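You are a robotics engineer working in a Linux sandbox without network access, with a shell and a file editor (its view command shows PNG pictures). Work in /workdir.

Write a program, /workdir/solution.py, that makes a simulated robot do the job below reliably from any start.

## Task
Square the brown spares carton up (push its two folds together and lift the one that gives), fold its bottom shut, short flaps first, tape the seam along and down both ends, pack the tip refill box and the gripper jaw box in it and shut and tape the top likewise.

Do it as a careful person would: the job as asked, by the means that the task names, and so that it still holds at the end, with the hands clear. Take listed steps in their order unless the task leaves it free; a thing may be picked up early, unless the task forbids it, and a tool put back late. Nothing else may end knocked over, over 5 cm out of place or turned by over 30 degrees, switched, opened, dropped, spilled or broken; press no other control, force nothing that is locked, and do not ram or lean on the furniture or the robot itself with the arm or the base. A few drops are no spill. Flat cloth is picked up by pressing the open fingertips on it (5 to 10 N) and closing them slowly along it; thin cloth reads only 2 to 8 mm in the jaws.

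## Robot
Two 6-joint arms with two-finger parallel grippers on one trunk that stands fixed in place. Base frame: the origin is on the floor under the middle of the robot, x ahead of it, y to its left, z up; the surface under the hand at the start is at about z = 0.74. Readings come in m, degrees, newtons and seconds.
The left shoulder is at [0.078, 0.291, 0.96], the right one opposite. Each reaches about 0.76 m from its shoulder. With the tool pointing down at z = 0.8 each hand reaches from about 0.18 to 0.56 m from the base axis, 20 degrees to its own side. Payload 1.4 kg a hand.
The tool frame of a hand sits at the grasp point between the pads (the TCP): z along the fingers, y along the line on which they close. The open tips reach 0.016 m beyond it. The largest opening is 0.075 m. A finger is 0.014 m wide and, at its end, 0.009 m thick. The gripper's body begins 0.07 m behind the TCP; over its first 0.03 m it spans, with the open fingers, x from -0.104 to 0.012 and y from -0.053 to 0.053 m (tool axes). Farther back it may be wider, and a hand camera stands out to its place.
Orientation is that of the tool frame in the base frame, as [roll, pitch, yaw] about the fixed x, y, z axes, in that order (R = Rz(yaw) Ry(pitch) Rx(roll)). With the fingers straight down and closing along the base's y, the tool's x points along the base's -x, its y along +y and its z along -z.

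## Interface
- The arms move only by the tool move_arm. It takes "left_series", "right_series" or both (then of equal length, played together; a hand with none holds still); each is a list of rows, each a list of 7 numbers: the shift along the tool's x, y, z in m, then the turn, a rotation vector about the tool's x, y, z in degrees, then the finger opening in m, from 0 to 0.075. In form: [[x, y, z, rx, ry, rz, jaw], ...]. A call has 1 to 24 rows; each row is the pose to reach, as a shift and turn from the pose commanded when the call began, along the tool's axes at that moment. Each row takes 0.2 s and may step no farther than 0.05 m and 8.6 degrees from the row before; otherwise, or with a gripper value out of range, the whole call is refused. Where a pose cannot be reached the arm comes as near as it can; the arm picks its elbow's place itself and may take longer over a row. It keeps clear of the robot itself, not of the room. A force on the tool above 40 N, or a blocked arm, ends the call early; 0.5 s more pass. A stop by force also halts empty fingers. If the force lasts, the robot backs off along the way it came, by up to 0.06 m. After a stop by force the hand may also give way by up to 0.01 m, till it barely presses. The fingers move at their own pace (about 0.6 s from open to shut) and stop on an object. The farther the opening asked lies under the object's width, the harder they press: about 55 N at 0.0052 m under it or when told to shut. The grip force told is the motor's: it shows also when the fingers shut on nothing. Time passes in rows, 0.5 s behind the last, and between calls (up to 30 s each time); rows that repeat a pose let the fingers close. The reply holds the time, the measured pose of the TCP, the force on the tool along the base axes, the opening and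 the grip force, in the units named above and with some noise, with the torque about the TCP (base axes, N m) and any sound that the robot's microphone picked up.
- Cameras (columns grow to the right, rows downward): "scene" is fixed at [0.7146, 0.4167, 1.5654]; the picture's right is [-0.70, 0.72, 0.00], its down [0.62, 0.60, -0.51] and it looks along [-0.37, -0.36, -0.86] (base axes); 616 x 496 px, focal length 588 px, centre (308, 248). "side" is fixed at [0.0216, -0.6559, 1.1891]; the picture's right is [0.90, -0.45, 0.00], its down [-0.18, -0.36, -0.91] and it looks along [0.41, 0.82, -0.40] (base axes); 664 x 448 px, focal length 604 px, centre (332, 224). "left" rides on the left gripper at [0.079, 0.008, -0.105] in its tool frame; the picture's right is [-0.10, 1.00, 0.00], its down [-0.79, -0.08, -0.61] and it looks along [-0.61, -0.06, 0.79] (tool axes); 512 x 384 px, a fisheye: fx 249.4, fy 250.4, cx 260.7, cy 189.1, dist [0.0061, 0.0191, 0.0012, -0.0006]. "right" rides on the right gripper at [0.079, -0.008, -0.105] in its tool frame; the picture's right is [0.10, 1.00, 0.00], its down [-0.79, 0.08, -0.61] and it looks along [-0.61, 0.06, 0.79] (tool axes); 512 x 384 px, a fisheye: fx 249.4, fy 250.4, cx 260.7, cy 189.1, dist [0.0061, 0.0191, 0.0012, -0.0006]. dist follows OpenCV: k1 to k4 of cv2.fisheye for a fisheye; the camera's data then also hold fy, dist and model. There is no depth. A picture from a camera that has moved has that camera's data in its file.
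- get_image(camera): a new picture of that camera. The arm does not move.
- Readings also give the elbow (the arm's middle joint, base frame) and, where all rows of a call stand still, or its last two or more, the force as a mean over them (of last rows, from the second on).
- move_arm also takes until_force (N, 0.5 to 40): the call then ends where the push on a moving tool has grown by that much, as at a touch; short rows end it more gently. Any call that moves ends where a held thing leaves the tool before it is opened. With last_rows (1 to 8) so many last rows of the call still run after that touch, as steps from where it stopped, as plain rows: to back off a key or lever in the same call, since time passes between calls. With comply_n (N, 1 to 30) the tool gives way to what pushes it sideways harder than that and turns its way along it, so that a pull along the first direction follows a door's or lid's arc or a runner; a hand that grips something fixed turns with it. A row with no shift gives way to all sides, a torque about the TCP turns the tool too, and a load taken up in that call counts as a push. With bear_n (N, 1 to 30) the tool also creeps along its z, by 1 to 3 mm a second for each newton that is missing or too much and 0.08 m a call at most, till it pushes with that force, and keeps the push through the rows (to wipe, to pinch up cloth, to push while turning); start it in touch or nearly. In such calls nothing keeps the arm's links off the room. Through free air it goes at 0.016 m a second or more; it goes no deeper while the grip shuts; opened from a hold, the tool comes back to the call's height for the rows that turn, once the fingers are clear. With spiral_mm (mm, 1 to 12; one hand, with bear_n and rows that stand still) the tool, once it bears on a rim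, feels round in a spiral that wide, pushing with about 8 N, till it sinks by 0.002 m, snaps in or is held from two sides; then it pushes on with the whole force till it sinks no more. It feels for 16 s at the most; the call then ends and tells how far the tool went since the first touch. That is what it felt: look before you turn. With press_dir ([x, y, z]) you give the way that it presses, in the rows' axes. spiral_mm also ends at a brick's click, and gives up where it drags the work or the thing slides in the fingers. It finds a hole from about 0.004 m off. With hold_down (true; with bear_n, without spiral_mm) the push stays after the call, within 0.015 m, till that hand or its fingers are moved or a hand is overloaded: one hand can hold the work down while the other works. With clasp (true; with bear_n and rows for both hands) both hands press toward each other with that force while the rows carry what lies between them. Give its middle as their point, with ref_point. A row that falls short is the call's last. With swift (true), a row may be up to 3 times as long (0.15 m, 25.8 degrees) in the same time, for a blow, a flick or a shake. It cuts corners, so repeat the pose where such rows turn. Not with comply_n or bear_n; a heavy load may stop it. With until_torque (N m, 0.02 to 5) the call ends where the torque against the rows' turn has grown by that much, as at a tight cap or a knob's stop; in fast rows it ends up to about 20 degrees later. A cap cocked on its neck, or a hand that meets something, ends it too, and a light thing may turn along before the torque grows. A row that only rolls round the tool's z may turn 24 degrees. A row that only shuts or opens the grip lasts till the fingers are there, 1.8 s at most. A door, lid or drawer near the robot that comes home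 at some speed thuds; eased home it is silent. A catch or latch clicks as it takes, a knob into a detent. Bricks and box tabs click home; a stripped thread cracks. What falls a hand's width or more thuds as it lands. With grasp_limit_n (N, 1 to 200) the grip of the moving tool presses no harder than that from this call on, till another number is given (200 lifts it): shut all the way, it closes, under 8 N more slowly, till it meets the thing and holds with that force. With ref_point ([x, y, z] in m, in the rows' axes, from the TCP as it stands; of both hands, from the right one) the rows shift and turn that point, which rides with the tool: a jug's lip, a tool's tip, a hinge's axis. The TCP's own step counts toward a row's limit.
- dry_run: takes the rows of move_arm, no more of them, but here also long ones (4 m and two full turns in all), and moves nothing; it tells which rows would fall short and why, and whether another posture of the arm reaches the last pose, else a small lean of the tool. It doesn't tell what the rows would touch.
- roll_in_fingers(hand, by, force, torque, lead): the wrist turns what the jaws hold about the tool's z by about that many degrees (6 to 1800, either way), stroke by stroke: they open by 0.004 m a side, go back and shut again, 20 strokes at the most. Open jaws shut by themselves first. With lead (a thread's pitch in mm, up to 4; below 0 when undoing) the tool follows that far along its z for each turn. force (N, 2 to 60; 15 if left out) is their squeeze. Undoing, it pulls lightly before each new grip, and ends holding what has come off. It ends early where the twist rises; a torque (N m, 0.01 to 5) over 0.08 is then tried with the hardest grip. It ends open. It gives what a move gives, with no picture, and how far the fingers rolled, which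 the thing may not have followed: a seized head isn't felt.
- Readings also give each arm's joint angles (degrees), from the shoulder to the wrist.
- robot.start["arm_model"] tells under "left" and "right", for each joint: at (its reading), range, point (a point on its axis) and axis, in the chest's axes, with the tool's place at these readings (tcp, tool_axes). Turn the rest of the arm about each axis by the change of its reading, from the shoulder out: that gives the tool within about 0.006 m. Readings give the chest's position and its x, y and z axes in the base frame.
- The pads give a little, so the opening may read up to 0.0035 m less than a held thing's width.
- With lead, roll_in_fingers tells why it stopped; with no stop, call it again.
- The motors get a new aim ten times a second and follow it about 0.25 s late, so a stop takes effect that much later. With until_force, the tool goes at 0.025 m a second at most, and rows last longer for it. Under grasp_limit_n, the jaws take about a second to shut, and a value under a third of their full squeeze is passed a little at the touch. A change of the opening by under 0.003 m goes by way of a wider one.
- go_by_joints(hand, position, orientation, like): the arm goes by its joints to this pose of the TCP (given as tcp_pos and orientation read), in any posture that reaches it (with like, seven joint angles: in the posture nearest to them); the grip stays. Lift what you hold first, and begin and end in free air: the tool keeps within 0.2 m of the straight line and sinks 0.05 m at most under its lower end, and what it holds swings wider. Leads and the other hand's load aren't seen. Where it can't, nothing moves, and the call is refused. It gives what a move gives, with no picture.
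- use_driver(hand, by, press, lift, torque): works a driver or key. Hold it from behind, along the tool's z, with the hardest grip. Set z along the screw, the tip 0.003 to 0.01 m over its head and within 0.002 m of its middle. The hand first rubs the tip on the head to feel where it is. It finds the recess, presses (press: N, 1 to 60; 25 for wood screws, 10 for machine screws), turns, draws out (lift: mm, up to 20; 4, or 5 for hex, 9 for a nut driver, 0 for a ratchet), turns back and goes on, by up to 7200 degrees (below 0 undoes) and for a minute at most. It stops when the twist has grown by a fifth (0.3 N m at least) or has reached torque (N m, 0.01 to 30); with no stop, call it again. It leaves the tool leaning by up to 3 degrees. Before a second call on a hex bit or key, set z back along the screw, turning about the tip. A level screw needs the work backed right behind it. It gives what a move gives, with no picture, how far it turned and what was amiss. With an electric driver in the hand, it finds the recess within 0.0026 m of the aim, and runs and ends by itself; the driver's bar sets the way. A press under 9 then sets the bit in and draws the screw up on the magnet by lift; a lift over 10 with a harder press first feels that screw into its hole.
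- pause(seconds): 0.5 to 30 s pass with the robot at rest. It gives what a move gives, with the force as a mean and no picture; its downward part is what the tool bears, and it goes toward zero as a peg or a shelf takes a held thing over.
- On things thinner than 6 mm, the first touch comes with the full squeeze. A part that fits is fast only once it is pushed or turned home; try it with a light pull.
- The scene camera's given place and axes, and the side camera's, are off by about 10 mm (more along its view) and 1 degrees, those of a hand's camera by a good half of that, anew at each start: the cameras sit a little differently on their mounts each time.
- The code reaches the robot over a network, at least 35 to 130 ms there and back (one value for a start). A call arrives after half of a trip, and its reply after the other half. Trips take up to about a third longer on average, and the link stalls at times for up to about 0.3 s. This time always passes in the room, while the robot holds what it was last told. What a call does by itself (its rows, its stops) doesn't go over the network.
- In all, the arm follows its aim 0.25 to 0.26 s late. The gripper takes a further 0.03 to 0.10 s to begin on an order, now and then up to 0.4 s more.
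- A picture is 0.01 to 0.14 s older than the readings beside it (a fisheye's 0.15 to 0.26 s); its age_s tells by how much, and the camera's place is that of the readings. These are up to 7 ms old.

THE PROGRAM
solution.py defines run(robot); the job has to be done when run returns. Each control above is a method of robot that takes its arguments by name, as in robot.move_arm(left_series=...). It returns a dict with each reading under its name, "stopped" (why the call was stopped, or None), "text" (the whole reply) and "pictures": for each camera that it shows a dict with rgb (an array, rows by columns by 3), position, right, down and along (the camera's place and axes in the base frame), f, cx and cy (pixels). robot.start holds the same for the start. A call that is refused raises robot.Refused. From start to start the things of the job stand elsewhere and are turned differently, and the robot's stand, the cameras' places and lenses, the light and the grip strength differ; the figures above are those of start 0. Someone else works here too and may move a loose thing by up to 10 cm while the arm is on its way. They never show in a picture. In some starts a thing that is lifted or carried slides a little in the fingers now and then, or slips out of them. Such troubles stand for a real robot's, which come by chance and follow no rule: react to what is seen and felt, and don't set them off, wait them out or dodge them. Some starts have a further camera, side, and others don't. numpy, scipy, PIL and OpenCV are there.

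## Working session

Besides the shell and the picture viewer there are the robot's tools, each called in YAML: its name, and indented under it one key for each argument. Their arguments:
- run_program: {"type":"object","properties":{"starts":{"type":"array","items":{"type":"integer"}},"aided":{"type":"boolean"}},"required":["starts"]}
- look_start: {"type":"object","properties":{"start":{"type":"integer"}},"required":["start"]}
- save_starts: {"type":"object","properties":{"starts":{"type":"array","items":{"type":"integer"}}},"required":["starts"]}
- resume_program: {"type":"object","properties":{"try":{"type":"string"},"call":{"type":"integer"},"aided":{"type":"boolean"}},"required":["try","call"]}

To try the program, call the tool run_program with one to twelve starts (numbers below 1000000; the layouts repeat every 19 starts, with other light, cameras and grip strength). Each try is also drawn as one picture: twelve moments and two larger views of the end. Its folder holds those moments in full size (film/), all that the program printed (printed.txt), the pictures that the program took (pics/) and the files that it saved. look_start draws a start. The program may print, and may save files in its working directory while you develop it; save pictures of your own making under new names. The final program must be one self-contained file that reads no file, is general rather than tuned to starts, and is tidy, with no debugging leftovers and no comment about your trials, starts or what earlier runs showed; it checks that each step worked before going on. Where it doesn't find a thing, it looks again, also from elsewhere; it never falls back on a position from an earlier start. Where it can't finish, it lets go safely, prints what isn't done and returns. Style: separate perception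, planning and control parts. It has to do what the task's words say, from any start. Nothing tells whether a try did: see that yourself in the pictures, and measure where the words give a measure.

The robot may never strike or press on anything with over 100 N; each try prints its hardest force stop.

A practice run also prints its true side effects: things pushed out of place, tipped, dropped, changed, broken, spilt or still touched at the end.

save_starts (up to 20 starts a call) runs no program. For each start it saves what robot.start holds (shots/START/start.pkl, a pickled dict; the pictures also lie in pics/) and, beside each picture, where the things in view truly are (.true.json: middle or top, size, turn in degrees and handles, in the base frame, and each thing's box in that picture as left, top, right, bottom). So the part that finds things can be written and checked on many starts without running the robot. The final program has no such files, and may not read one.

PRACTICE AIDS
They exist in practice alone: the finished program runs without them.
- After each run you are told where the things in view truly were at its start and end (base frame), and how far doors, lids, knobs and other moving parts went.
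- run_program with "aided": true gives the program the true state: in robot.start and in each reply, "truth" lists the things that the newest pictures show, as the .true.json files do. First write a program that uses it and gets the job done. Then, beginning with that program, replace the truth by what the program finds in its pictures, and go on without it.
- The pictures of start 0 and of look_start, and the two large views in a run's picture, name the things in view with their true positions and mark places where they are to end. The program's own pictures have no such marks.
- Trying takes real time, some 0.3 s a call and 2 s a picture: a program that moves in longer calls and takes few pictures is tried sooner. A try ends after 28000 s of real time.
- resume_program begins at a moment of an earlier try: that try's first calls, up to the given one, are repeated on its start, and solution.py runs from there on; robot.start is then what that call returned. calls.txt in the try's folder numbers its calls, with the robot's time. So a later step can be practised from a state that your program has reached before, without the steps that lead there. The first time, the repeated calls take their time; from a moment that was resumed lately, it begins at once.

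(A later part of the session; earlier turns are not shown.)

```bash
cd /workdir; cat s/a_geometry.py s/b_models.py
```

```text
"""Squares up a flat carton, shuts and tapes its bottom, packs two boxes in it, and shuts and tapes its top.

The file has six parts: geometry, models of the robot and the things, perception, planning, control and
the job that ties them together. Lengths are in metres, angles in degrees and forces in newtons.
"""
import copy
from collections import namedtuple
from contextlib import suppress
from functools import lru_cache
from itertools import product

import cv2
import numpy as np
from scipy.ndimage import map_coordinates, uniform_filter
from scipy.optimize import least_squares
from scipy.spatial.transform import Rotation


# ======================================================================================================
# Geometry
# ======================================================================================================

X, Y, Z = np.eye(3)
NONE = np.zeros(3)


def sin(degrees):
    return np.sin(np.radians(degrees))


def cos(degrees):
    return np.cos(np.radians(degrees))


def length(vectors):
    return np.linalg.norm(vectors, axis=-1)


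def unit(vectors):
    vectors = np.asarray(vectors, float)
    return vectors / np.maximum(length(vectors), 1e-12)[..., None]


def wrapped(degrees, period=360):
    return (degrees + period / 2) % period - period / 2


def skew(v):
    return np.array([[0, -v[2], v[1]], [v[2], 0, -v[0]], [-v[1], v[0], 0]])


def rot(axis, degrees):
    K = skew(unit(axis))
    return np.eye(3) + sin(degrees) * K + (1 - cos(degrees)) * K @ K


def rotvec(R):
    return Rotation.from_matrix(R).as_rotvec()


def axes(z, x):
    """The rotation with this z axis and its x axis as near to x as can be."""
    z = unit(z)
    x = unit(x - z * np.dot(x, z))
    return np.column_stack([x, skew(z) @ x, z])


def pose(R=np.eye(3), p=NONE):
    T = np.eye(4)
    T[:3, :3], T[:3, 3] = R, p
    return T


def level(p, yaw):
    return pose(rot(Z, yaw), p)


def inv(T):
    return pose(T[:3, :3].T, -T[:3, :3].T @ T[:3, 3])


def apply(T, points):
    return np.asarray(points) @ T[:3, :3].T + T[:3, 3]


def shifted(T, by):
    return pose(T[:3, :3], T[:3, 3] + by)


def yaw_of(T):
    return np.degrees(np.arctan2(T[1, 0], T[0, 0]))


def twist(step):
    """The pose that a shift and a rotation vector in degrees stand for."""
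    return pose(rot(step[3:], length(step[3:])), step[:3])


def untwist(T):
    return np.r_[T[:3, 3], np.degrees(rotvec(T[:3, :3]))]


def between(A, B, share):
    return A @ twist(share * untwist(inv(A) @ B))


def apart(A, B):
    """The distance and the angle between two poses."""
    step = untwist(inv(A) @ B)
    return length(step[:3]), length(step[3:])


# ======================================================================================================
# Models
# ======================================================================================================

TABLE = 0.74
HANDS = ('left', 'right')
SIDE = {'left': 1, 'right': -1}
OTHER = {'left': 'right', 'right': 'left'}
JOINTS = [0, 1, 3, 4, 5, 6]                 # the third of the seven readings is no joint
JAW_OPEN = 0.075
FINGER_END = 0.016                          # how far the fingers reach beyond the TCP
FINGER_THICK = 0.009
UPPER_ARM = 6                               # how many spheres stand for the upper arm

PALM_SPHERES = np.array(
    [(x, y, -0.07, 0.011) for x in np.linspace(-0.085, 0.002, 5) for y in np.linspace(-0.043, 0.043, 5)]
    + [(-0.044, 0, z, 0.031) for z in (-0.105, -0.13, -0.155, -0.18)]
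    + [(-0.083, 0, -0.09, 0.016), (0.05, 0, -0.115, 0.008), (0.03, 0, -0.117, 0.008), (0.01, 0, -0.12, 0.008),
       (0.083, 0, -0.11, 0.021)])
FINGER_SPHERES = np.array([(x, 0, z, 0.005) for x, z in (
    (0.002, 0.011), (-0.002, 0.011), (0.003, -0.005), (0.004, -0.02), (0.005, -0.035), (0.006, -0.05),
    (-0.013, -0.002), (-0.027, -0.016), (-0.043, -0.03), (-0.062, -0.043), (-0.085, -0.053),
    (-0.02, -0.035), (-0.04, -0.05))])


def placed_spheres(T, spheres):
    return np.c_[apply(T, spheres[:, :3]), spheres[:, 3]]


class Kinematics:
    """One arm's chain of six joints, in the base frame."""

    def __init__(self, model, chest):
        self.at = np.array(model['at'])[JOINTS]
        self.low, self.high = np.array(model['range'])[JOINTS].T
        self.points = np.array(model['point'])[JOINTS] + chest
        self.axes = unit(np.array(model['axis'])[JOINTS])
        self.skews = np.array([skew(axis) for axis in self.axes])
        tool_axes = np.array(model['tool_axes'])
        self.tool = pose(axes(tool_axes[2], tool_axes[0]), np.array(model['tcp']) + chest)

    def chain(self, q):
        """The tool's pose, and a point on the axis of each joint with that axis."""
        turn = (q - self.at)[:, None, None]
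        turns = np.eye(3) + sin(turn) * self.skews + (1 - cos(turn)) * self.skews @ self.skews
        R, p, points, directions = np.eye(3), NONE, [], []
        for point, axis, r in zip(self.points, self.axes, turns):
            points.append(R @ point + p)
            directions.append(R @ axis)
            R = R @ r
            p = points[-1] - R @ point
        return pose(R, p) @ self.tool, np.array(points), np.array(directions)

    def forward(self, q):
        return self.chain(q)[0]

    def jacobian(self, q):
        T, points, directions = self.chain(q)
        return T, np.vstack([np.cross(directions, T[:3, 3] - points).T, directions.T])

    def inverse(self, goal, q, steps=60):
        """The joint angles near q that come nearest to a pose, and by how much they miss it."""
        q = np.array(q, float)
        for _ in range(steps):
            T, J = self.jacobian(q)
            error = np.r_[goal[:3, 3] - T[:3, 3], 0.2 * rotvec(goal[:3, :3] @ T[:3, :3].T)]
            if length(error) < 1e-4:
                break
            J[3:] *= 0.2
            step = np.degrees(np.linalg.solve(J.T @ J + 1e-4 * np.eye(6), J.T @ error))
            q, before = np.clip(q + step * min(1, 20 / abs(step).max()), self.low, self.high), q
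            if abs(q - before).max() < 1e-3:
                break
        return q, length(error)

    def ease(self, q, miss=0.0):
        """How many degrees a posture is from the joints' limits and, counted by half, from a stretched elbow."""
        return min((q - self.low).min(), (self.high - q).min(), (q[2] - 25) / 2) - 1000 * miss

    def solve(self, goal, q):
        """As inverse, but from other postures too where the one near q falls short."""
        tries = []
        for seed in [q] + [[20, 10, 110, 30, 90, roll] for roll in (0, 80, -80)]:
            tries.append(self.inverse(goal, seed, 30))
            if tries[-1][1] < 1e-3:
                break
        return min(tries, key=lambda tried: tried[1])

    def spheres(self, q, jaw):
        """Spheres that fill the fingers, the palm, the wrist, the forearm and, last, the upper arm."""
        T, P, A = self.chain(q)
        out = np.array([0, jaw / 2 + 0.005, 0, 0])
        hand = np.vstack([FINGER_SPHERES + out, FINGER_SPHERES - out, PALM_SPHERES])
        links = [(*(P[4] + A[4] * t), r) for t, r in ((0, 0.032), (0.03, 0.032), (-0.07, 0.022))]
        links += [(*(P[3] + A[3] * t), 0.034) for t in (-0.01, 0.01)]
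        links += [(*((P[3] + P[4] - A[4] * 0.04) / 2), 0.033)]
        links += [(*(P[3] + (P[2] - P[3]) * t), 0.036) for t in np.linspace(0.15, 1, 7)]
        links += [(*P[2], 0.06)] + [(*(P[1] + (P[2] - P[1]) * t), 0.045) for t in np.linspace(0.8, 0, UPPER_ARM - 1)]
        return np.vstack([placed_spheres(T, hand), links])


class Solid:
    """A convex prism of one colour: a counterclockwise polygon in x and y, drawn out along z."""

    def __init__(self, outline, half_height, colour):
        outline = np.array(outline, float)
        n = len(outline)
        sides = unit(np.roll(outline, -1, axis=0) - outline)
        self.colour = colour
        self.corners = np.vstack([np.c_[outline, np.full(n, z)] for z in (-half_height, half_height)])
        self.half = abs(self.corners).max(axis=0)
        self.normals = np.vstack([np.c_[sides[:, 1], -sides[:, 0], np.zeros(n)], -Z, Z])
        self.offsets = (self.corners @ self.normals.T).max(axis=0)
        marks = []
        for i in range(n):
            j = (i + 1) % n
            for a, b, faces in ((i, j, (i, n)), (i + n, j + n, (i, n + 1)), (j, j + n, (i, j))):
                edge = self.corners[b] - self.corners[a]
                count = int(round(length(edge) / 0.008))
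                marks += [(self.corners[a] + edge * (k + 0.5) / count, unit(edge), faces) for k in range(count)]
        self.marks, self.mark_directions, self.mark_faces = map(np.array, zip(*marks))

    def entry(self, T, origin, rays):
        """How far each ray goes before it meets this solid at pose T."""
        normals = self.normals @ T[:3, :3].T
        room = self.offsets - normals @ (origin - T[:3, 3])
        rate = rays @ normals.T + 1e-12
        enter = np.where(rate < 0, room / rate, 0).max(axis=1)
        leave = np.where(rate > 0, room / rate, np.inf).min(axis=1)
        return np.where(enter < leave, enter, np.inf)


@lru_cache(maxsize=None)
def block(x, y, z, colour=None):
    return Solid([(x / 2, y / 2), (-x / 2, y / 2), (-x / 2, -y / 2), (x / 2, -y / 2)], z / 2, colour)


def disc(radius, height, colour=None):
    return Solid([(radius * cos(a), radius * sin(a)) for a in range(0, 360, 15)], height / 2, colour)


ROBOT_STAND = [(block(0.326, 0.88, 0.116), pose(p=[0, 0, 0.8])), (block(0.06, 0.06, 0.8), pose(p=[-0.035, 0, 1.2])),
               (block(0.13, 0.13, 0.16), pose(p=[0.07, 0.3, 0.93])),
               (block(0.13, 0.13, 0.16), pose(p=[0.07, -0.3, 0.93]))]
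TABLE_TOP = (block(0.9, 2.0, 0.2), pose(p=[0.6, 0, TABLE - 0.1]))
# The ways in which a thing may be off, and how far; in the fingers they count along the tool's axes.
ON_TABLE = {'x': 0.03, 'y': 0.03, 'yaw': 15}
PROPPED = {'x': 0.02, 'y': 0.02, 'z': 0.02, 'roll': 12, 'pitch': 12, 'yaw': 12}
IN_FINGERS = {'x': 0.012, 'y': 0.0015, 'z': 0.007, 'roll': 1, 'pitch': 3, 'yaw': 1}


# How a thing is held: its width between the fingers, the grip's force, its weight and where that acts, and its bulk.
Grip = namedtuple('Grip', 'width force weight balance spheres')


class Thing:
    """Something made of solids, with a pose T and the angles of its hinges."""
    period = 360                            # the turn about the vertical after which it looks the same
    plainness = 0.6                         # the share of its outline that shows at the least

    def __init__(self, name, parts, T=np.eye(4), grip=None):
        self.name, self.T, self.grip, self.angles, self.resting = name, T, grip, {}, True
        self._parts = parts

    def parts(self):
        return self._parts

    def freedoms(self):
        return ON_TABLE if self.resting and self.T[2, 2] > 0.9999 else PROPPED

    def solids(self):
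        return [(solid, self.T @ T) for solid, T in self.parts()]

    def bulk(self):
        """The solids that a hand has to keep off as it grasps the thing."""
        return []

    def corners(self):
        return np.vstack([apply(T, solid.corners) for solid, T in self.solids()])

    def middle(self):
        return np.mean([T[:3, 3] for _, T in self.solids()], axis=0)

    def at(self, T=None, resting=None, angles=()):
        """A copy at another pose or with other angles; one that rests is set down on the table."""
        other = copy.copy(self)
        other.T = self.T if T is None else T
        other.resting = self.resting if resting is None else resting
        other.angles = {**self.angles, **dict(angles)}
        if other.resting:
            other.T = shifted(other.T, Z * (TABLE - other.corners()[:, 2].min()))
        return other

    def moved(self, place):
        """A copy that stands as before, but at another level frame."""
        return self.at(place @ inv(level(self.T[:3, 3], yaw_of(self.T))) @ self.T)

    def fallen(self):
        """The ways in which it may lie after a fall from where it is."""
        return [self.at(level(self.T[:3, 3], yaw_of(self.T)), resting=True)]

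    def nudged(self, steps):
        """A copy that is shifted and turned along the base's axes, and bent, by the named steps."""
        step = twist(np.array([steps.get(name, 0.0) for name in IN_FINGERS]))
        angles = {name: angle + steps[name] for name, angle in self.angles.items() if name in steps}
        return self.at(pose(step[:3, :3] @ self.T[:3, :3], self.T[:3, 3] + step[:3, 3]), angles=angles)


def solids_of(things):
    return [solid for thing in things for solid in thing.solids()]


LONG, WIDE, BOARD, FLAP, SLOT = 0.21, 0.14, 0.0039, 0.0712, 0.003
WALLS = ('front', 'right', 'back', 'left')
HINGE = {'front': 0.0507, 'back': 0.0507, 'left': 0.0468, 'right': 0.0468}
ENDS = {'upper': 1, 'lower': -1}
FACING = {'front': 'back', 'back': 'front', 'left': 'left', 'right': 'right', 'upper': 'lower', 'lower': 'upper'}
LYING = pose(rot(X, 90))


class Carton(Thing):
    """Axes: x along the long walls to the right wall, y from the front to the back wall, z to the upper end.

    The angle 'wall' lies between the front and the left wall. A flap's angle is 0 in line with its wall
    and 90 when shut. The flat carton lies on its front wall, with the upper end toward the robot.
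    """

    def __init__(self):
        super().__init__('carton', None, level(NONE, -90) @ LYING)
        self.angles = {'wall': 2.0, **{flap: 0.0 for flap in product(ENDS, WALLS)}}

    def parts(self):
        across = X * cos(self.angles['wall']) + Y * sin(self.angles['wall'])
        walls = {'front': (-across * WIDE / 2, X, -Y, LONG), 'back': (across * WIDE / 2, X, Y, LONG),
                 'left': (-X * LONG / 2, across, skew(Z) @ across, WIDE),
                 'right': (X * LONG / 2, across, -skew(Z) @ across, WIDE)}
        parts = []
        for name, (middle, along, out, width) in walls.items():
            parts.append((block(width, 2 * HINGE[name], BOARD, 'card'),
                          pose(axes(out, along), middle + out * BOARD / 2)))
            for end, sign in ENDS.items():
                fold = self.angles[end, name]
                reach = sign * Z * cos(fold) - out * sin(fold)
                face = out * cos(fold) + sign * Z * sin(fold)
                centre = middle + sign * Z * HINGE[name] + reach * FLAP / 2 + face * BOARD / 2
                parts.append((block(width - 2 * SLOT, FLAP, BOARD, 'card'), pose(axes(face, along), centre)))
        return parts

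    def freedoms(self):
        if self.angles['wall'] < 5:
            return ON_TABLE
        if abs(self.T[2, 2]) < 0.5:
            return {**ON_TABLE, 'wall': 8}
        end = 'upper' if self.T[2, 2] > 0 else 'lower'
        return {**ON_TABLE, 'wall': 4, **{(end, name): 8 for name in WALLS if self.angles[end, name] < 75}}

    def flap(self, name):
        return self.angles['upper', name]

    def laid(self, footing, wall):
        """A copy that lies on a footing with its walls at this angle."""
        return self.at(footing @ pose(p=X * cos(wall) * WIDE / 2) @ LYING, angles={'wall': wall})

    def folded(self, **flaps):
        """A copy with the named upper flaps at other angles."""
        return self.at(angles={('upper', name): angle for name, angle in flaps.items()})

    def renamed(self):
        """The same carton with upper and lower, and front and back, exchanged."""
        angles = {(FACING[end], FACING[name]): self.angles[end, name] for end, name in product(ENDS, WALLS)}
        return self.at(self.T @ pose(rot(X, 180)), angles={'wall': 180 - self.angles['wall'], **angles})

    def footing(self):
        """Of a lying carton: a level frame on the table under the middle of the front wall."""
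        middle = self.T[:3, 3] - self.T[:3, 0] * cos(self.angles['wall']) * WIDE / 2
        return level([*middle[:2], TABLE], yaw_of(self.T))

    def rim(self):
        """Of a standing carton: a level frame on its axis at the height of the upper long hinges."""
        return level(self.T[:3, 3] + Z * HINGE['front'], yaw_of(self.T))


class Box(Thing):
    period, plainness = 180, 0.5

    def __init__(self, name, size, colour):
        spheres = np.array([(x, 0, 0, 0.03) for x in np.linspace(-1, 1, 4) * (size[0] / 2 - 0.015)])
        super().__init__(name, [(block(*size, colour), np.eye(4))], grip=Grip(size[1], 25, 1.0, NONE, spheres))
        self.size, self.colour = np.array(size), colour

    def fallen(self):
        flat, = super().fallen()
        return [flat, Box(self.name, self.size[[0, 2, 1]], self.colour).at(flat.T)]


ROLLER = 0.0125                             # radius of the tape gun's roller
HANDLE, HANDLE_WAY = np.array([0.001, 0.2325, -0.002]), unit([-0.132, 0.991, 0])
GUN_SPHERES = np.array(
    [(0, 0, z, 0.013) for z in (-0.018, 0, 0.018)] + [(0.024, 0.014, z, 0.006) for z in (-0.022, 0, 0.022)]
    + [(0.044 + 0.036 * cos(a), 0.113 + 0.036 * sin(a), z, 0.018) for a in range(0, 360, 45) for z in (-0.011, 0.011)]
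    + [(0.007, y, z, 0.014) for y in (0.03, 0.06) for z in (-0.016, 0.016)]
    + [(0, y, 0, 0.018) for y in np.linspace(0.17, 0.28, 6)])


class Gun(Thing):
    """Axes: the origin in the roller, x to the side where the tape trails, y to the handle, z along the roller."""

    def __init__(self):
        frame = Solid([(-0.02, -0.095), (-0.005, -0.095), (0.03, 0), (0.025, 0.095), (-0.03, 0.095)], 0.001, None)
        super().__init__('tape gun', [
            (disc(0.054, 0.0495, 'tape'), pose(p=[0.044, 0.113, 0])),
            (disc(0.037, 0.002, 'blue'), pose(p=[0.044, 0.113, 0.026])),
            (block(0.131, 0.0195, 0.0285, 'blue'), pose(axes(Z, HANDLE_WAY), HANDLE)),
            (block(0.044, 0.06, 0.058), pose(p=[0.008, 0.016, 0])),
            (block(0.03, 0.03, 0.048), pose(p=[0.02, 0.06, 0])),
            (frame, pose(p=[0.02, 0.09, -0.028]))],
            grip=Grip(0.022, 200, 4.3, np.array([0.035, 0.125, 0]), GUN_SPHERES))

    def lies_flat(self):
        """Whether it lies on the table on either face; on the wrong one it slopes a little."""
        return self.resting and abs(self.T[2, 2]) > 0.99

    @property
    def plainness(self):
        return 0.6 if self.lies_flat() else 0.7

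    def bulk(self):
        roll, *_, (_, frame) = self.solids()
        return [roll, (block(0.07, 0.224, 0.002), frame)]

    def turned_over(self):
        """A copy that lies on its other face, with the handle where it was."""
        return self.at(self.T @ pose(rot(HANDLE_WAY, 180), HANDLE) @ pose(p=-HANDLE), resting=True)

    def fallen(self):
        flat, = super().fallen()
        return [flat, flat.turned_over()]


def leaflet():
    """A printed sheet that leans back on its stand. Axes: x along its foot, y to its back."""
    return Thing('leaflet', [(block(0.42, 0.306, 0.002, 'paper'), pose(rot(X, 60), [0, -0.02, 0.1325])),
                             (block(0.40, 0.08, 0.18), pose(p=[0, 0.055, 0.09]))], level(NONE, -90))
```

```bash
cd /workdir; sed -n 1,430p s/f_job.py
```

```text
# ======================================================================================================
# The job
# ======================================================================================================

CARTON, GUN, LEAFLET = 'carton', 'tape gun', 'leaflet'
REFILLS, JAWS = 'tip refill box', 'gripper jaw box'
WHOLE_TABLE = ((0.18, 0.9), (-0.7, 0.7))
HAUNTS = {CARTON: (WHOLE_TABLE, 60), LEAFLET: (((0.58, 0.85), (-0.3, 0.3)), 30)}    # where to search, and how far turned


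class Failed(Exception):
    """The job can't be finished."""


def near(T, place, shift=0.025, turn=7):
    return length((T - place)[:2, 3]) < shift and abs(wrapped(yaw_of(T) - yaw_of(place))) < turn


class Workplace:
    """Keeps track of the things on the table by looking, and picks and places them."""

    def __init__(self, robot):
        self.rig = Rig(robot)
        self.arms = self.rig.arms
        self.cameras = Cameras(robot, self.arms)
        self.things, self.doubts, self.alarms, self.homes, self.unseen = {}, {}, {}, {}, UNSEEN

    # -------------------------------------------------------------------------------------- knowing

    def others(self, *names):
        """All things but the named ones, where they are now."""
        for arm in self.arms.values():
            if arm.load:
                self.things[arm.load.name] = self.things[arm.load.name].at(arm.T @ inv(arm.load.grasp), resting=False)
        return [thing for name, thing in self.things.items() if name not in names]

    def space(self, *names):
        """What the arms have to keep off; the named things and those in the hands don't count."""
        held = [arm.load.name for arm in self.arms.values() if arm.load]
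        return Space(self.unseen + solids_of(self.others(*names, *held)))

    def expect(self, *guesses):
        """Notes how a thing may end up, the likeliest way first."""
        self.doubts[guesses[0].name] = [*guesses, self.things[guesses[0].name]]
        self.things[guesses[0].name] = guesses[0]

    def view(self, spots, choice=0, bearings=None):
        """Pictures from the scene camera and from the hands, each at a viewpoint for its spot."""
        space, aims = self.space(), {hand: at_rest(hand).T for hand in HANDS}
        for hand, spot in spots.items():
            other = self.arms[OTHER[hand]]
            other_arm = other.spheres(other.kinematics.solve(aims[other.name], RELAXED)[0], whole=True)
            views = viewpoints(self.arms[hand], np.asarray(spot), space, other_arm, self.cameras.mounts['scene'][:3, 3], bearings)
            if views:
                aims[hand] = views[choice % len(views)]
        self.rig.travel(space, **aims)
        return [self.cameras.take(name) for name in ('scene', *spots)]

    def find(self, name, hands=HANDS, pictures=()):
        """Looks for a thing from more and more viewpoints, where it is expected and else all over the table."""
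        guesses, pictures = self.doubts.get(name, [self.things[name]]), list(pictures)
        thing, verdict = guesses[0], 'hidden'
        for choice in range(4):
            if choice or not pictures:
                wide = Y * 0.12 * max(choice - 1, 0) * (verdict != 'glimpsed')
                pictures += self.view({hand: thing.middle() + SIDE[hand] * wide for hand in hands}, choice)
            thing, verdict = locate(pictures, guesses, self.others(name), *HAUNTS.get(name, [WHOLE_TABLE]))
            if verdict == 'seen':
                self.doubts.pop(name, None)
                self.things[name] = thing
                return thing
        raise Failed(f'the {name} is nowhere to be seen')

    def confirm(self, name, leeway=0.012):
        """Makes sure, from where the cameras stand, that a thing hasn't moved.

        If it seems gone from a place where it seemed gone before and then was found, they merely see it badly.
        """
        thing, alarm = self.things[name], self.alarms.pop(name, None)
        seen, verdict = locate([self.cameras.take(camera) for camera in ('scene', *HANDS)], [thing], self.others(name))
        self.things[name] = seen
        if verdict == 'lost' and not (alarm is not None and near(thing.T, alarm, leeway)):
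            self.alarms[name] = thing.T
        if name in self.alarms or not near(seen.T, thing.T, leeway):
            self.expect(seen)
            raise Interrupted(f'the {name} has moved')
        return seen

    def calibrate(self):
        """Finds the carton, and learns from it how the arms and the cameras differ from what they read."""
        self.things.setdefault(CARTON, Carton().laid(FLAT_PLACE, 2))
        self.find(CARTON, pictures=[self.cameras.take(name) for name in ('scene', *HANDS)])
        carton, space, sightings = self.find(CARTON), self.space(), []
        scene_camera = self.cameras.mounts['scene'][:3, 3]
        self.rig.travel(space, *(out_of_sight(arm, scene_camera, carton, space) for arm in self.arms.values()))
        scene = sight(self.cameras.take('scene'), carton, 'scene')
        for hand, arm in self.arms.items():
            self.rig.travel(space, **{OTHER[hand]: at_rest(OTHER[hand])})
            pictures = []
            for T in calibration_poses(arm, self.arms[OTHER[hand]], carton.T[:3, 3], space):
                self.rig.travel(space, **{hand: Aim(T, jaw=JAW_OPEN)})
                pictures.append(self.cameras.take(hand))
                sightings.append(sight(pictures[-1], carton, hand, arm.q))
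                scene = scene or sight(self.cameras.take('scene'), carton, 'scene')
            sightings.append(self.cameras.sight_fingers(hand, pictures))
        if apart(self.find(CARTON).T, carton.T)[0] > 0.008:
            raise Interrupted('the carton has moved')
        sightings = [seen for seen in [*sightings, scene] if seen]
        sighted = [seen.camera for seen in sightings]
        if min(map(sighted.count, HANDS)) < 6:
            raise Interrupted('the hands saw too little of the carton')
        offsets, mounts, self.things[CARTON] = calibrate(
            {hand: arm.kinematics for hand, arm in self.arms.items()}, self.cameras.mounts, sightings, carton)
        self.cameras.adopt(mounts, sighted)
        for hand, arm in self.arms.items():
            arm.set_offsets(offsets[hand])

    def survey(self):
        """Finds the other things."""
        pictures = []
        for x, y in ((0.4, 0.42), (0.6, 0.18)):
            pictures += self.view({hand: (x, y * SIDE[hand], TABLE) for hand in HANDS})
        for thing, x, y in ((leaflet(), 0.7, 0), (Gun(), 0.35, -0.4),
                            (Box(REFILLS, (0.135, 0.052, 0.042), 'yellow'), 0.5, 0.3),
                            (Box(JAWS, (0.125, 0.05, 0.036), 'blue'), 0.5, -0.3)):
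            self.things[thing.name] = thing.at(shifted(thing.T, [x, y, 0]))
            try:
                self.find(thing.name, pictures=pictures)
            except Failed:
                del self.things[thing.name]
                if thing.name != LEAFLET:
                    raise
        self.unseen = []

    # -------------------------------------------------------------------------------------- handling

    def hand_for(self, name):
        holders = [hand for hand, arm in self.arms.items() if arm.load and arm.load.name == name]
        return holders[0] if holders else 'left' if name != GUN and self.things[name].T[1, 3] > 0 else 'right'

    def go(self, hand, aim):
        """Takes one hand somewhere through free air, and the other out of its way."""
        self.rig.travel(self.space(), **{OTHER[hand]: at_rest(OTHER[hand]), hand: aim})

    def grip(self, hand, thing, grasp, force):
        """Shuts the fingers on a thing with a grasp, which is the tool's pose in the thing's axes."""
        arm, rig = self.arms[hand], self.rig
        self.things[thing.name] = thing
        self.go(hand, Aim(shifted(thing.T @ grasp, 0.06 * Z), jaw=thing.grip.width + 0.028))
        T = self.confirm(thing.name, 0.015).T @ grasp
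        self.expect(self.things[thing.name])
        rig.move(**{hand: [shifted(T, 0.04 * Z), T]}, speed=0.07)
        if arm.error()[2] > 0.008:
            raise Interrupted(f'the fingers met the {thing.name}')
        rig.settle(hand)
        rig.move(**{hand: Aim(jaw=0)}, rows=8, grasp_limit_n=force)
        if abs(arm.width - thing.grip.width) > 0.007:
            raise Interrupted(f'the grasp of the {thing.name} failed')

    def pick(self, hand, thing, grasp):
        arm = self.arms[hand]
        self.grip(hand, thing, grasp, thing.grip.force)
        arm.load = Load(thing.name, grasp, thing.grip, self.things[thing.name])
        self.homes.setdefault(thing.name, arm.load.origin)
        self.rig.move(**{hand: shifted(arm.aim, 0.05 * Z)}, speed=0.1)
        del self.doubts[thing.name]

    def measure_grasp(self, hand):
        """Looks at what a hand holds, which may have slid in the fingers."""
        arm, mount = self.arms[hand], self.cameras.mounts[hand]
        grasp = seen_grasp(self.cameras.take(hand), mount, self.things[arm.load.name], arm.load.grasp)
        arm.load = arm.load._replace(grasp=grasp)
        return grasp

    def release(self, hand, jaw):
        arm = self.arms[hand]
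        arm.load = None
        self.rig.move(**{hand: Aim()})
        self.rig.move(**{hand: Aim(jaw=jaw)}, rows=5, grasp_limit_n=200)

    def put(self, hand, thing):
        """Sets what a hand holds down on the table as this thing lies."""
        arm, rig = self.arms[hand], self.rig
        T = thing.T @ arm.load.grasp
        self.go(hand, shifted(T, 0.05 * Z))
        rig.move(**{hand: shifted(T, 0.015 * Z)}, speed=0.08)
        rig.settle(hand)
        rig.move(**{hand: T}, speed=0.03)
        self.leave(hand, thing)

    def leave(self, hand, thing):
        """Lets go of a thing that rests on the table, and looks how it lies."""
        self.expect(thing)
        self.release(hand, thing.grip.width + 0.025)
        self.rig.move(**{hand: shifted(self.arms[hand].aim, 0.08 * Z)}, speed=0.1)
        self.find(thing.name, [hand], [self.cameras.take(name) for name in ('scene', hand)])

    def laid(self, hand, thing, grasp):
        """Where a hand best lays a thing: the right one lays the gun as it first lay, or where it can be swung over."""
        if not isinstance(thing, Gun) or hand == 'left':
            return thing
        return self.homes.get(GUN, thing) if grasp[2, 2] < 0 else thing.at(SWINGING_PLACE, resting=True)

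    def free_place(self, hand, thing, grasp, taken, suits=lambda place: True, most_turn=180):
        """The nearest place for a thing that is clear of the polygons taken and of the other things; if can be, one that suits."""
        space, nearest = self.space(thing.name), None
        taken = taken + [(footprint(other), 0.02) for other in self.others(thing.name)]
        for place in parking_places(thing, taken, min(most_turn, thing.period / 2)):
            if placing_comfort(self.arms[hand], place, grasp, space) > 8:
                if suits(place):
                    return place
                nearest = nearest or place
        if nearest is None:
            raise Failed(f'there is no room for the {thing.name}')
        return nearest

    def moving_grasp(self, hand, name):
        arm, space = self.arms[hand], self.space(name)
        choices = [(cost + 15 * (placing_comfort(arm, self.laid(hand, thing, grasp), grasp, space) < 8), thing, grasp)
                   for cost, thing, grasp in moving_grasps(self.things[name])]
        return best_grasp(arm, choices, space)

    def shift(self, name, taken, suits=lambda place: True):
        """Sets a thing elsewhere. What only the other hand reaches, that hand sets where its own hand can take it."""
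        def within_reach(place):
            plain = [choice for choice in moving_grasps(place) if choice[0] < 3.5]
            return best_grasp(self.arms[OTHER[hand]], plain, self.space(name))[0] > 8

        hand = self.hand_for(name)
        ease, thing, grasp = self.moving_grasp(hand, name)
        if ease < 0 and (other := self.moving_grasp(OTHER[hand], name))[0] > ease + 3:
            hand, (ease, thing, grasp), taken, suits = OTHER[hand], other, [], within_reach
        if ease < -10:
            raise Failed(f'the {name} is out of reach')
        place = self.free_place(hand, self.laid(hand, thing, grasp), grasp, taken, suits)
        self.pick(hand, thing, grasp)
        self.put(hand, place)

    def put_back(self, hand, taken=()):
        """Sets what a hand holds down near where it was taken."""
        load = self.arms[hand].load
        if load:
            self.put(hand, self.free_place(hand, self.laid(hand, load.origin, load.grasp), load.grasp, list(taken)))

    def back_off(self):
        """Takes the pressure off and draws the hands back from what they touch; notes what has slipped from them."""
        self.rig.pause(1)
        for hand, arm in self.arms.items():
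            if arm.emptied():
                self.others()
                self.expect(*self.things[arm.load.name].fallen())
                self.doubts.setdefault(CARTON, [self.things[CARTON]])
                arm.load = None
            if not arm.load and arm.jaw < arm.width - 0.002:
                self.release(hand, arm.width + 0.015)
        self.rig.move(Aim(), Aim(), speed=0.08)
        for hand, arm in self.arms.items():
            if self.space().gaps(arm.spheres(arm.q)).min() < 0.025:
                self.retreat(hand)

    def retreat(self, hand):
        """Draws a hand up and back along its fingers or, where the robot itself is in the way, up and ahead."""
        arm = self.arms[hand]
        for way in (-arm.aim[:3, 2], X):
            with suppress(Interrupted):
                return self.rig.move(**{hand: shifted(arm.aim, 0.03 * (Z + way))}, speed=0.08)

    def look_after(self, name, hands):
        """Finds out what became of a thing that was being handled."""
        self.find(name, hands)

    def attempt(self, step, tries=10):
        """Does a step. Where it is interrupted, it backs off, looks anew and goes on from what it sees."""
        for number in range(tries):
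            try:
                if number:
                    self.back_off()
                    for name in list(self.doubts):
                        self.look_after(name, [hand for hand, arm in self.arms.items() if not arm.load])
                return step()
            except Interrupted as interruption:
                reason = interruption
        raise Failed(reason)


class Job(Workplace):
    """The steps of the job. Each begins from what was last seen, so that it can be done again."""

    def __init__(self, robot):
        super().__init__(robot)
        self.pushes, self.strip_laid, self.poor_strips, self.packed = 0, False, 0, []

    @property
    def carton(self):
        return self.things[CARTON]

    def steps(self):
        return [('find the carton', self.calibrate), ('find the other things', self.survey),
                ('square the carton up', self.square_up), ('stand it on its top', lambda: self.stand(1)),
                ('fold its bottom shut and tape it', self.close_end), ('turn the carton over', self.turn_over),
                (f'pack the {REFILLS}', lambda: self.pack(REFILLS, -0.025, -0.018, 6)),
                ('push it to one side', self.push_aside),
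                (f'pack the {JAWS}', lambda: self.pack(JAWS, -0.02, 0.025, -11)),
                ('fold the top shut and tape it', self.close_end), ('take the hands away', self.withdraw)]

    def approach(self, left, right):
        """Takes the hands, emptied, next to the carton and makes sure that it is still there."""
        hands = [hand for hand, aim in zip(HANDS, (left, right)) if aim is not None]
        for hand in hands:
            self.put_back(hand, [(WORK_AREA, 0)])
        self.rig.travel(self.space(), left, right)
        self.rig.settle(*hands)
        self.confirm(CARTON)

    def view_ends(self, choice=0):
        """Low, close pictures of both ends of the standing carton."""
        spots = {hand: apply(self.carton.rim(), [-SIDE[hand] * LONG / 2, 0, -0.02]) for hand in HANDS}
        return self.view(spots, choice, CLOSE_BEARINGS)

    def withdraw(self):
        self.rig.travel(self.space(), *map(at_rest, HANDS))

    # -------------------------------------------------------------------------------------- squaring up

    def make_room(self, *more):
        """Sets aside what lies where the hands and the carton will pass."""
        taken = [(WORK_AREA, 0), *more]
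        for name in (REFILLS, JAWS, GUN) * 2:
            if name in self.things and not self.arms[self.hand_for(name)].load and any(
                    clearance(footprint(self.things[name]), polygon) < gap - 0.012 for polygon, gap in taken):
                self.shift(name, taken)

    def square_up(self):
        self.make_room((footprint(self.carton, self.carton.laid(FLAT_PLACE, 2)), 0.03))
        for _ in range(3):
            if self.carton.angles['wall'] < 10 and not near(self.carton.footing(), FLAT_PLACE, 0.018, 5):
                self.drag()
        if self.carton.angles['wall'] < 70:
            self.push_folds()
        if self.carton.angles['wall'] < 70:
            raise Interrupted('the carton did not open')

    def drag(self):
        """Slides the flat carton to where both hands reach its folds."""
        start, rig = self.carton.footing(), self.rig
        across = max((0, -0.03, 0.03, -0.06, -0.09), key=lambda across: min(15, *(
            comfort(self.arms[hand], [dragging(footing, 0.03, 0, across)[k].T for footing in (start, FLAT_PLACE)], Space([]))
            for k, hand in enumerate(HANDS))))
        self.approach(*dragging(start, 0.04, 0, across))
        self.expect(self.carton.laid(FLAT_PLACE, 2))
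        rig.move_both([dragging(start, 0.012, press, across) for press in (0, 6)], speed=0.05)
        straight = pose(start[:3, :3], (start + FLAT_PLACE)[:3, 3] / 2)
        goal = shifted(FLAT_PLACE, 0.012 * unit((FLAT_PLACE - start)[:3, 3]))
        rig.move_both([dragging(footing, 0.012, 6, across) for footing in (straight, goal)], speed=0.05)
        rig.move_both([dragging(goal, height, 0, across) for height in (0.012, 0.06)], speed=0.08)
        self.find(CARTON)

    def push_folds(self):
        """Pushes the two folds together, lifts the right one, and takes it past square so that it springs back square.

        The fingers lean so that, resting on the table, their inner edges meet the folds at their hinges.
        """
        footing, wall, rig = self.carton.footing(), self.carton.angles['wall'], self.rig
        u, (left_tilt, right_tilt) = footing[:3, 0], ((12, 30), (10, 33), (11, 31))[self.pushes % 3]
        fold = {'left': np.array([-LONG / 2, 0.004]), 'right': np.array([LONG / 2, 0.004]) + WIDE * np.array(
            [cos(wall), sin(wall)])}

        def left(along=0.0, height=0.0, force=NONE, tilt=left_tilt):
            height += 2 * FINGER_THICK * (sin(tilt) - sin(left_tilt))
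            return Aim(edge_on(footing, 'left', *(fold['left'] + (along, height)), tilt), force, 0)

        def right(along=0.0, height=0.0, force=NONE):
            return Aim(edge_on(footing, 'right', *(fold['right'] + (along, height)), right_tilt), force, 0)

        def corner(angle, push, press):
            along = fold['left'][0] + LONG + WIDE * cos(angle)
            return Aim(edge_on(footing, 'right', along, 0.003 + WIDE * sin(angle), 29), -push * u - press * Z)

        def reached(axis, tilt=left_tilt):
            return [apply(arm.T - aim.T, FINGER_END * Z) @ axis for arm, aim in zip(self.arms.values(), (left(tilt=tilt), right()))]

        def note(index, axis, tilt=left_tilt):
            for hand, step in zip(HANDS, reached(axis, tilt)):
                fold[hand][index] += step

        self.approach(left(-0.02, 0.03, tilt=37 * (wall > 10)), right(0.014, 0.03))
        self.expect(*(self.carton.laid(footing, angle) for angle in (85, 60, 40, 20, 2)))
        self.pushes += 1
        if wall < 10:
            rig.move(left(-0.012, 0.012, tilt=0), right(0.009, 0.012), speed=0.08)
            rig.move(left(-0.012, 0, -4 * Z, 0), right(0.009, 0, -4 * Z), speed=0.04, hold=1)
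            note(1, Z, tilt=0)
            for height in (0.002, 0.0035, 0.005):
                rig.move([left(-0.012, height, tilt=0), left(reached(u)[1] + 0.003, height, 4 * u, 0)], speed=0.025, hold=1)
                if np.subtract(*reached(u, tilt=0)) > -0.006:
                    break
            if not -0.006 < np.subtract(*reached(u, tilt=0)) < 0.012:
                raise Interrupted('the fingers missed the folds')
            note(0, u, tilt=0)
            rig.move([left(force=2 * u - 7 * Z), left(force=8 * u - 4 * Z)],
                     [right(force=-2 * u - 7 * Z), right(force=-8 * u - 4 * Z)], hold=1)
            note(0, u)
            note(1, Z)
            for push in (8, 16, 20, 24, 26, 29, 32)[:4 + self.pushes]:
                rig.move(left(force=push * u - (2 + 0.1 * push) * Z), right(-0.0013, 0.03, 0.5 * Z - push * u), speed=0.04, hold=2)
                if np.subtract(*reached(u)) > 0.05:
                    raise Interrupted('a finger slipped off its fold')
                if reached(Z)[1] > 0.046:
                    break
        else:
            rig.move([left(-0.02, tilt=30), left(force=-2 * Z, tilt=30)], [right(0.014), right()], speed=0.04)
        for angle, tilt, push, press in ((30, 13, 6, -1), (45, 15, 5, 0), (65, 25, 5, 1), (85, 38, 5, 3), (100, 46, 4, 8)):
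            if angle > wall + 5:
                rig.move(left(force=(push - 1) * u - 2 * Z, tilt=max(tilt, 30 * (wall > 10))), corner(angle, push, press), speed=0.06)
                if length(self.arms['right'].error()) > 0.03:
                    raise Interrupted('the folds did not give')
        rig.move([left(-0.025, 0.015, tilt=46), left(-0.14, 0.08, tilt=38)])
        for angle, press in ((115, 7), (130, 5), (140, 5)):
            rig.move(right=corner(angle, 1, press), speed=0.05)
        rig.pause(3)
        for angle, press in ((115, 5), (90, 4)):
            rig.move(right=corner(angle, 0, press), speed=0.05)
        rig.move(right=shifted(self.arms['right'].aim, 0.03 * u + 0.04 * Z), speed=0.04)
        self.find(CARTON)

    # -------------------------------------------------------------------------------------- moving the carton

    def stand(self, upward):
```

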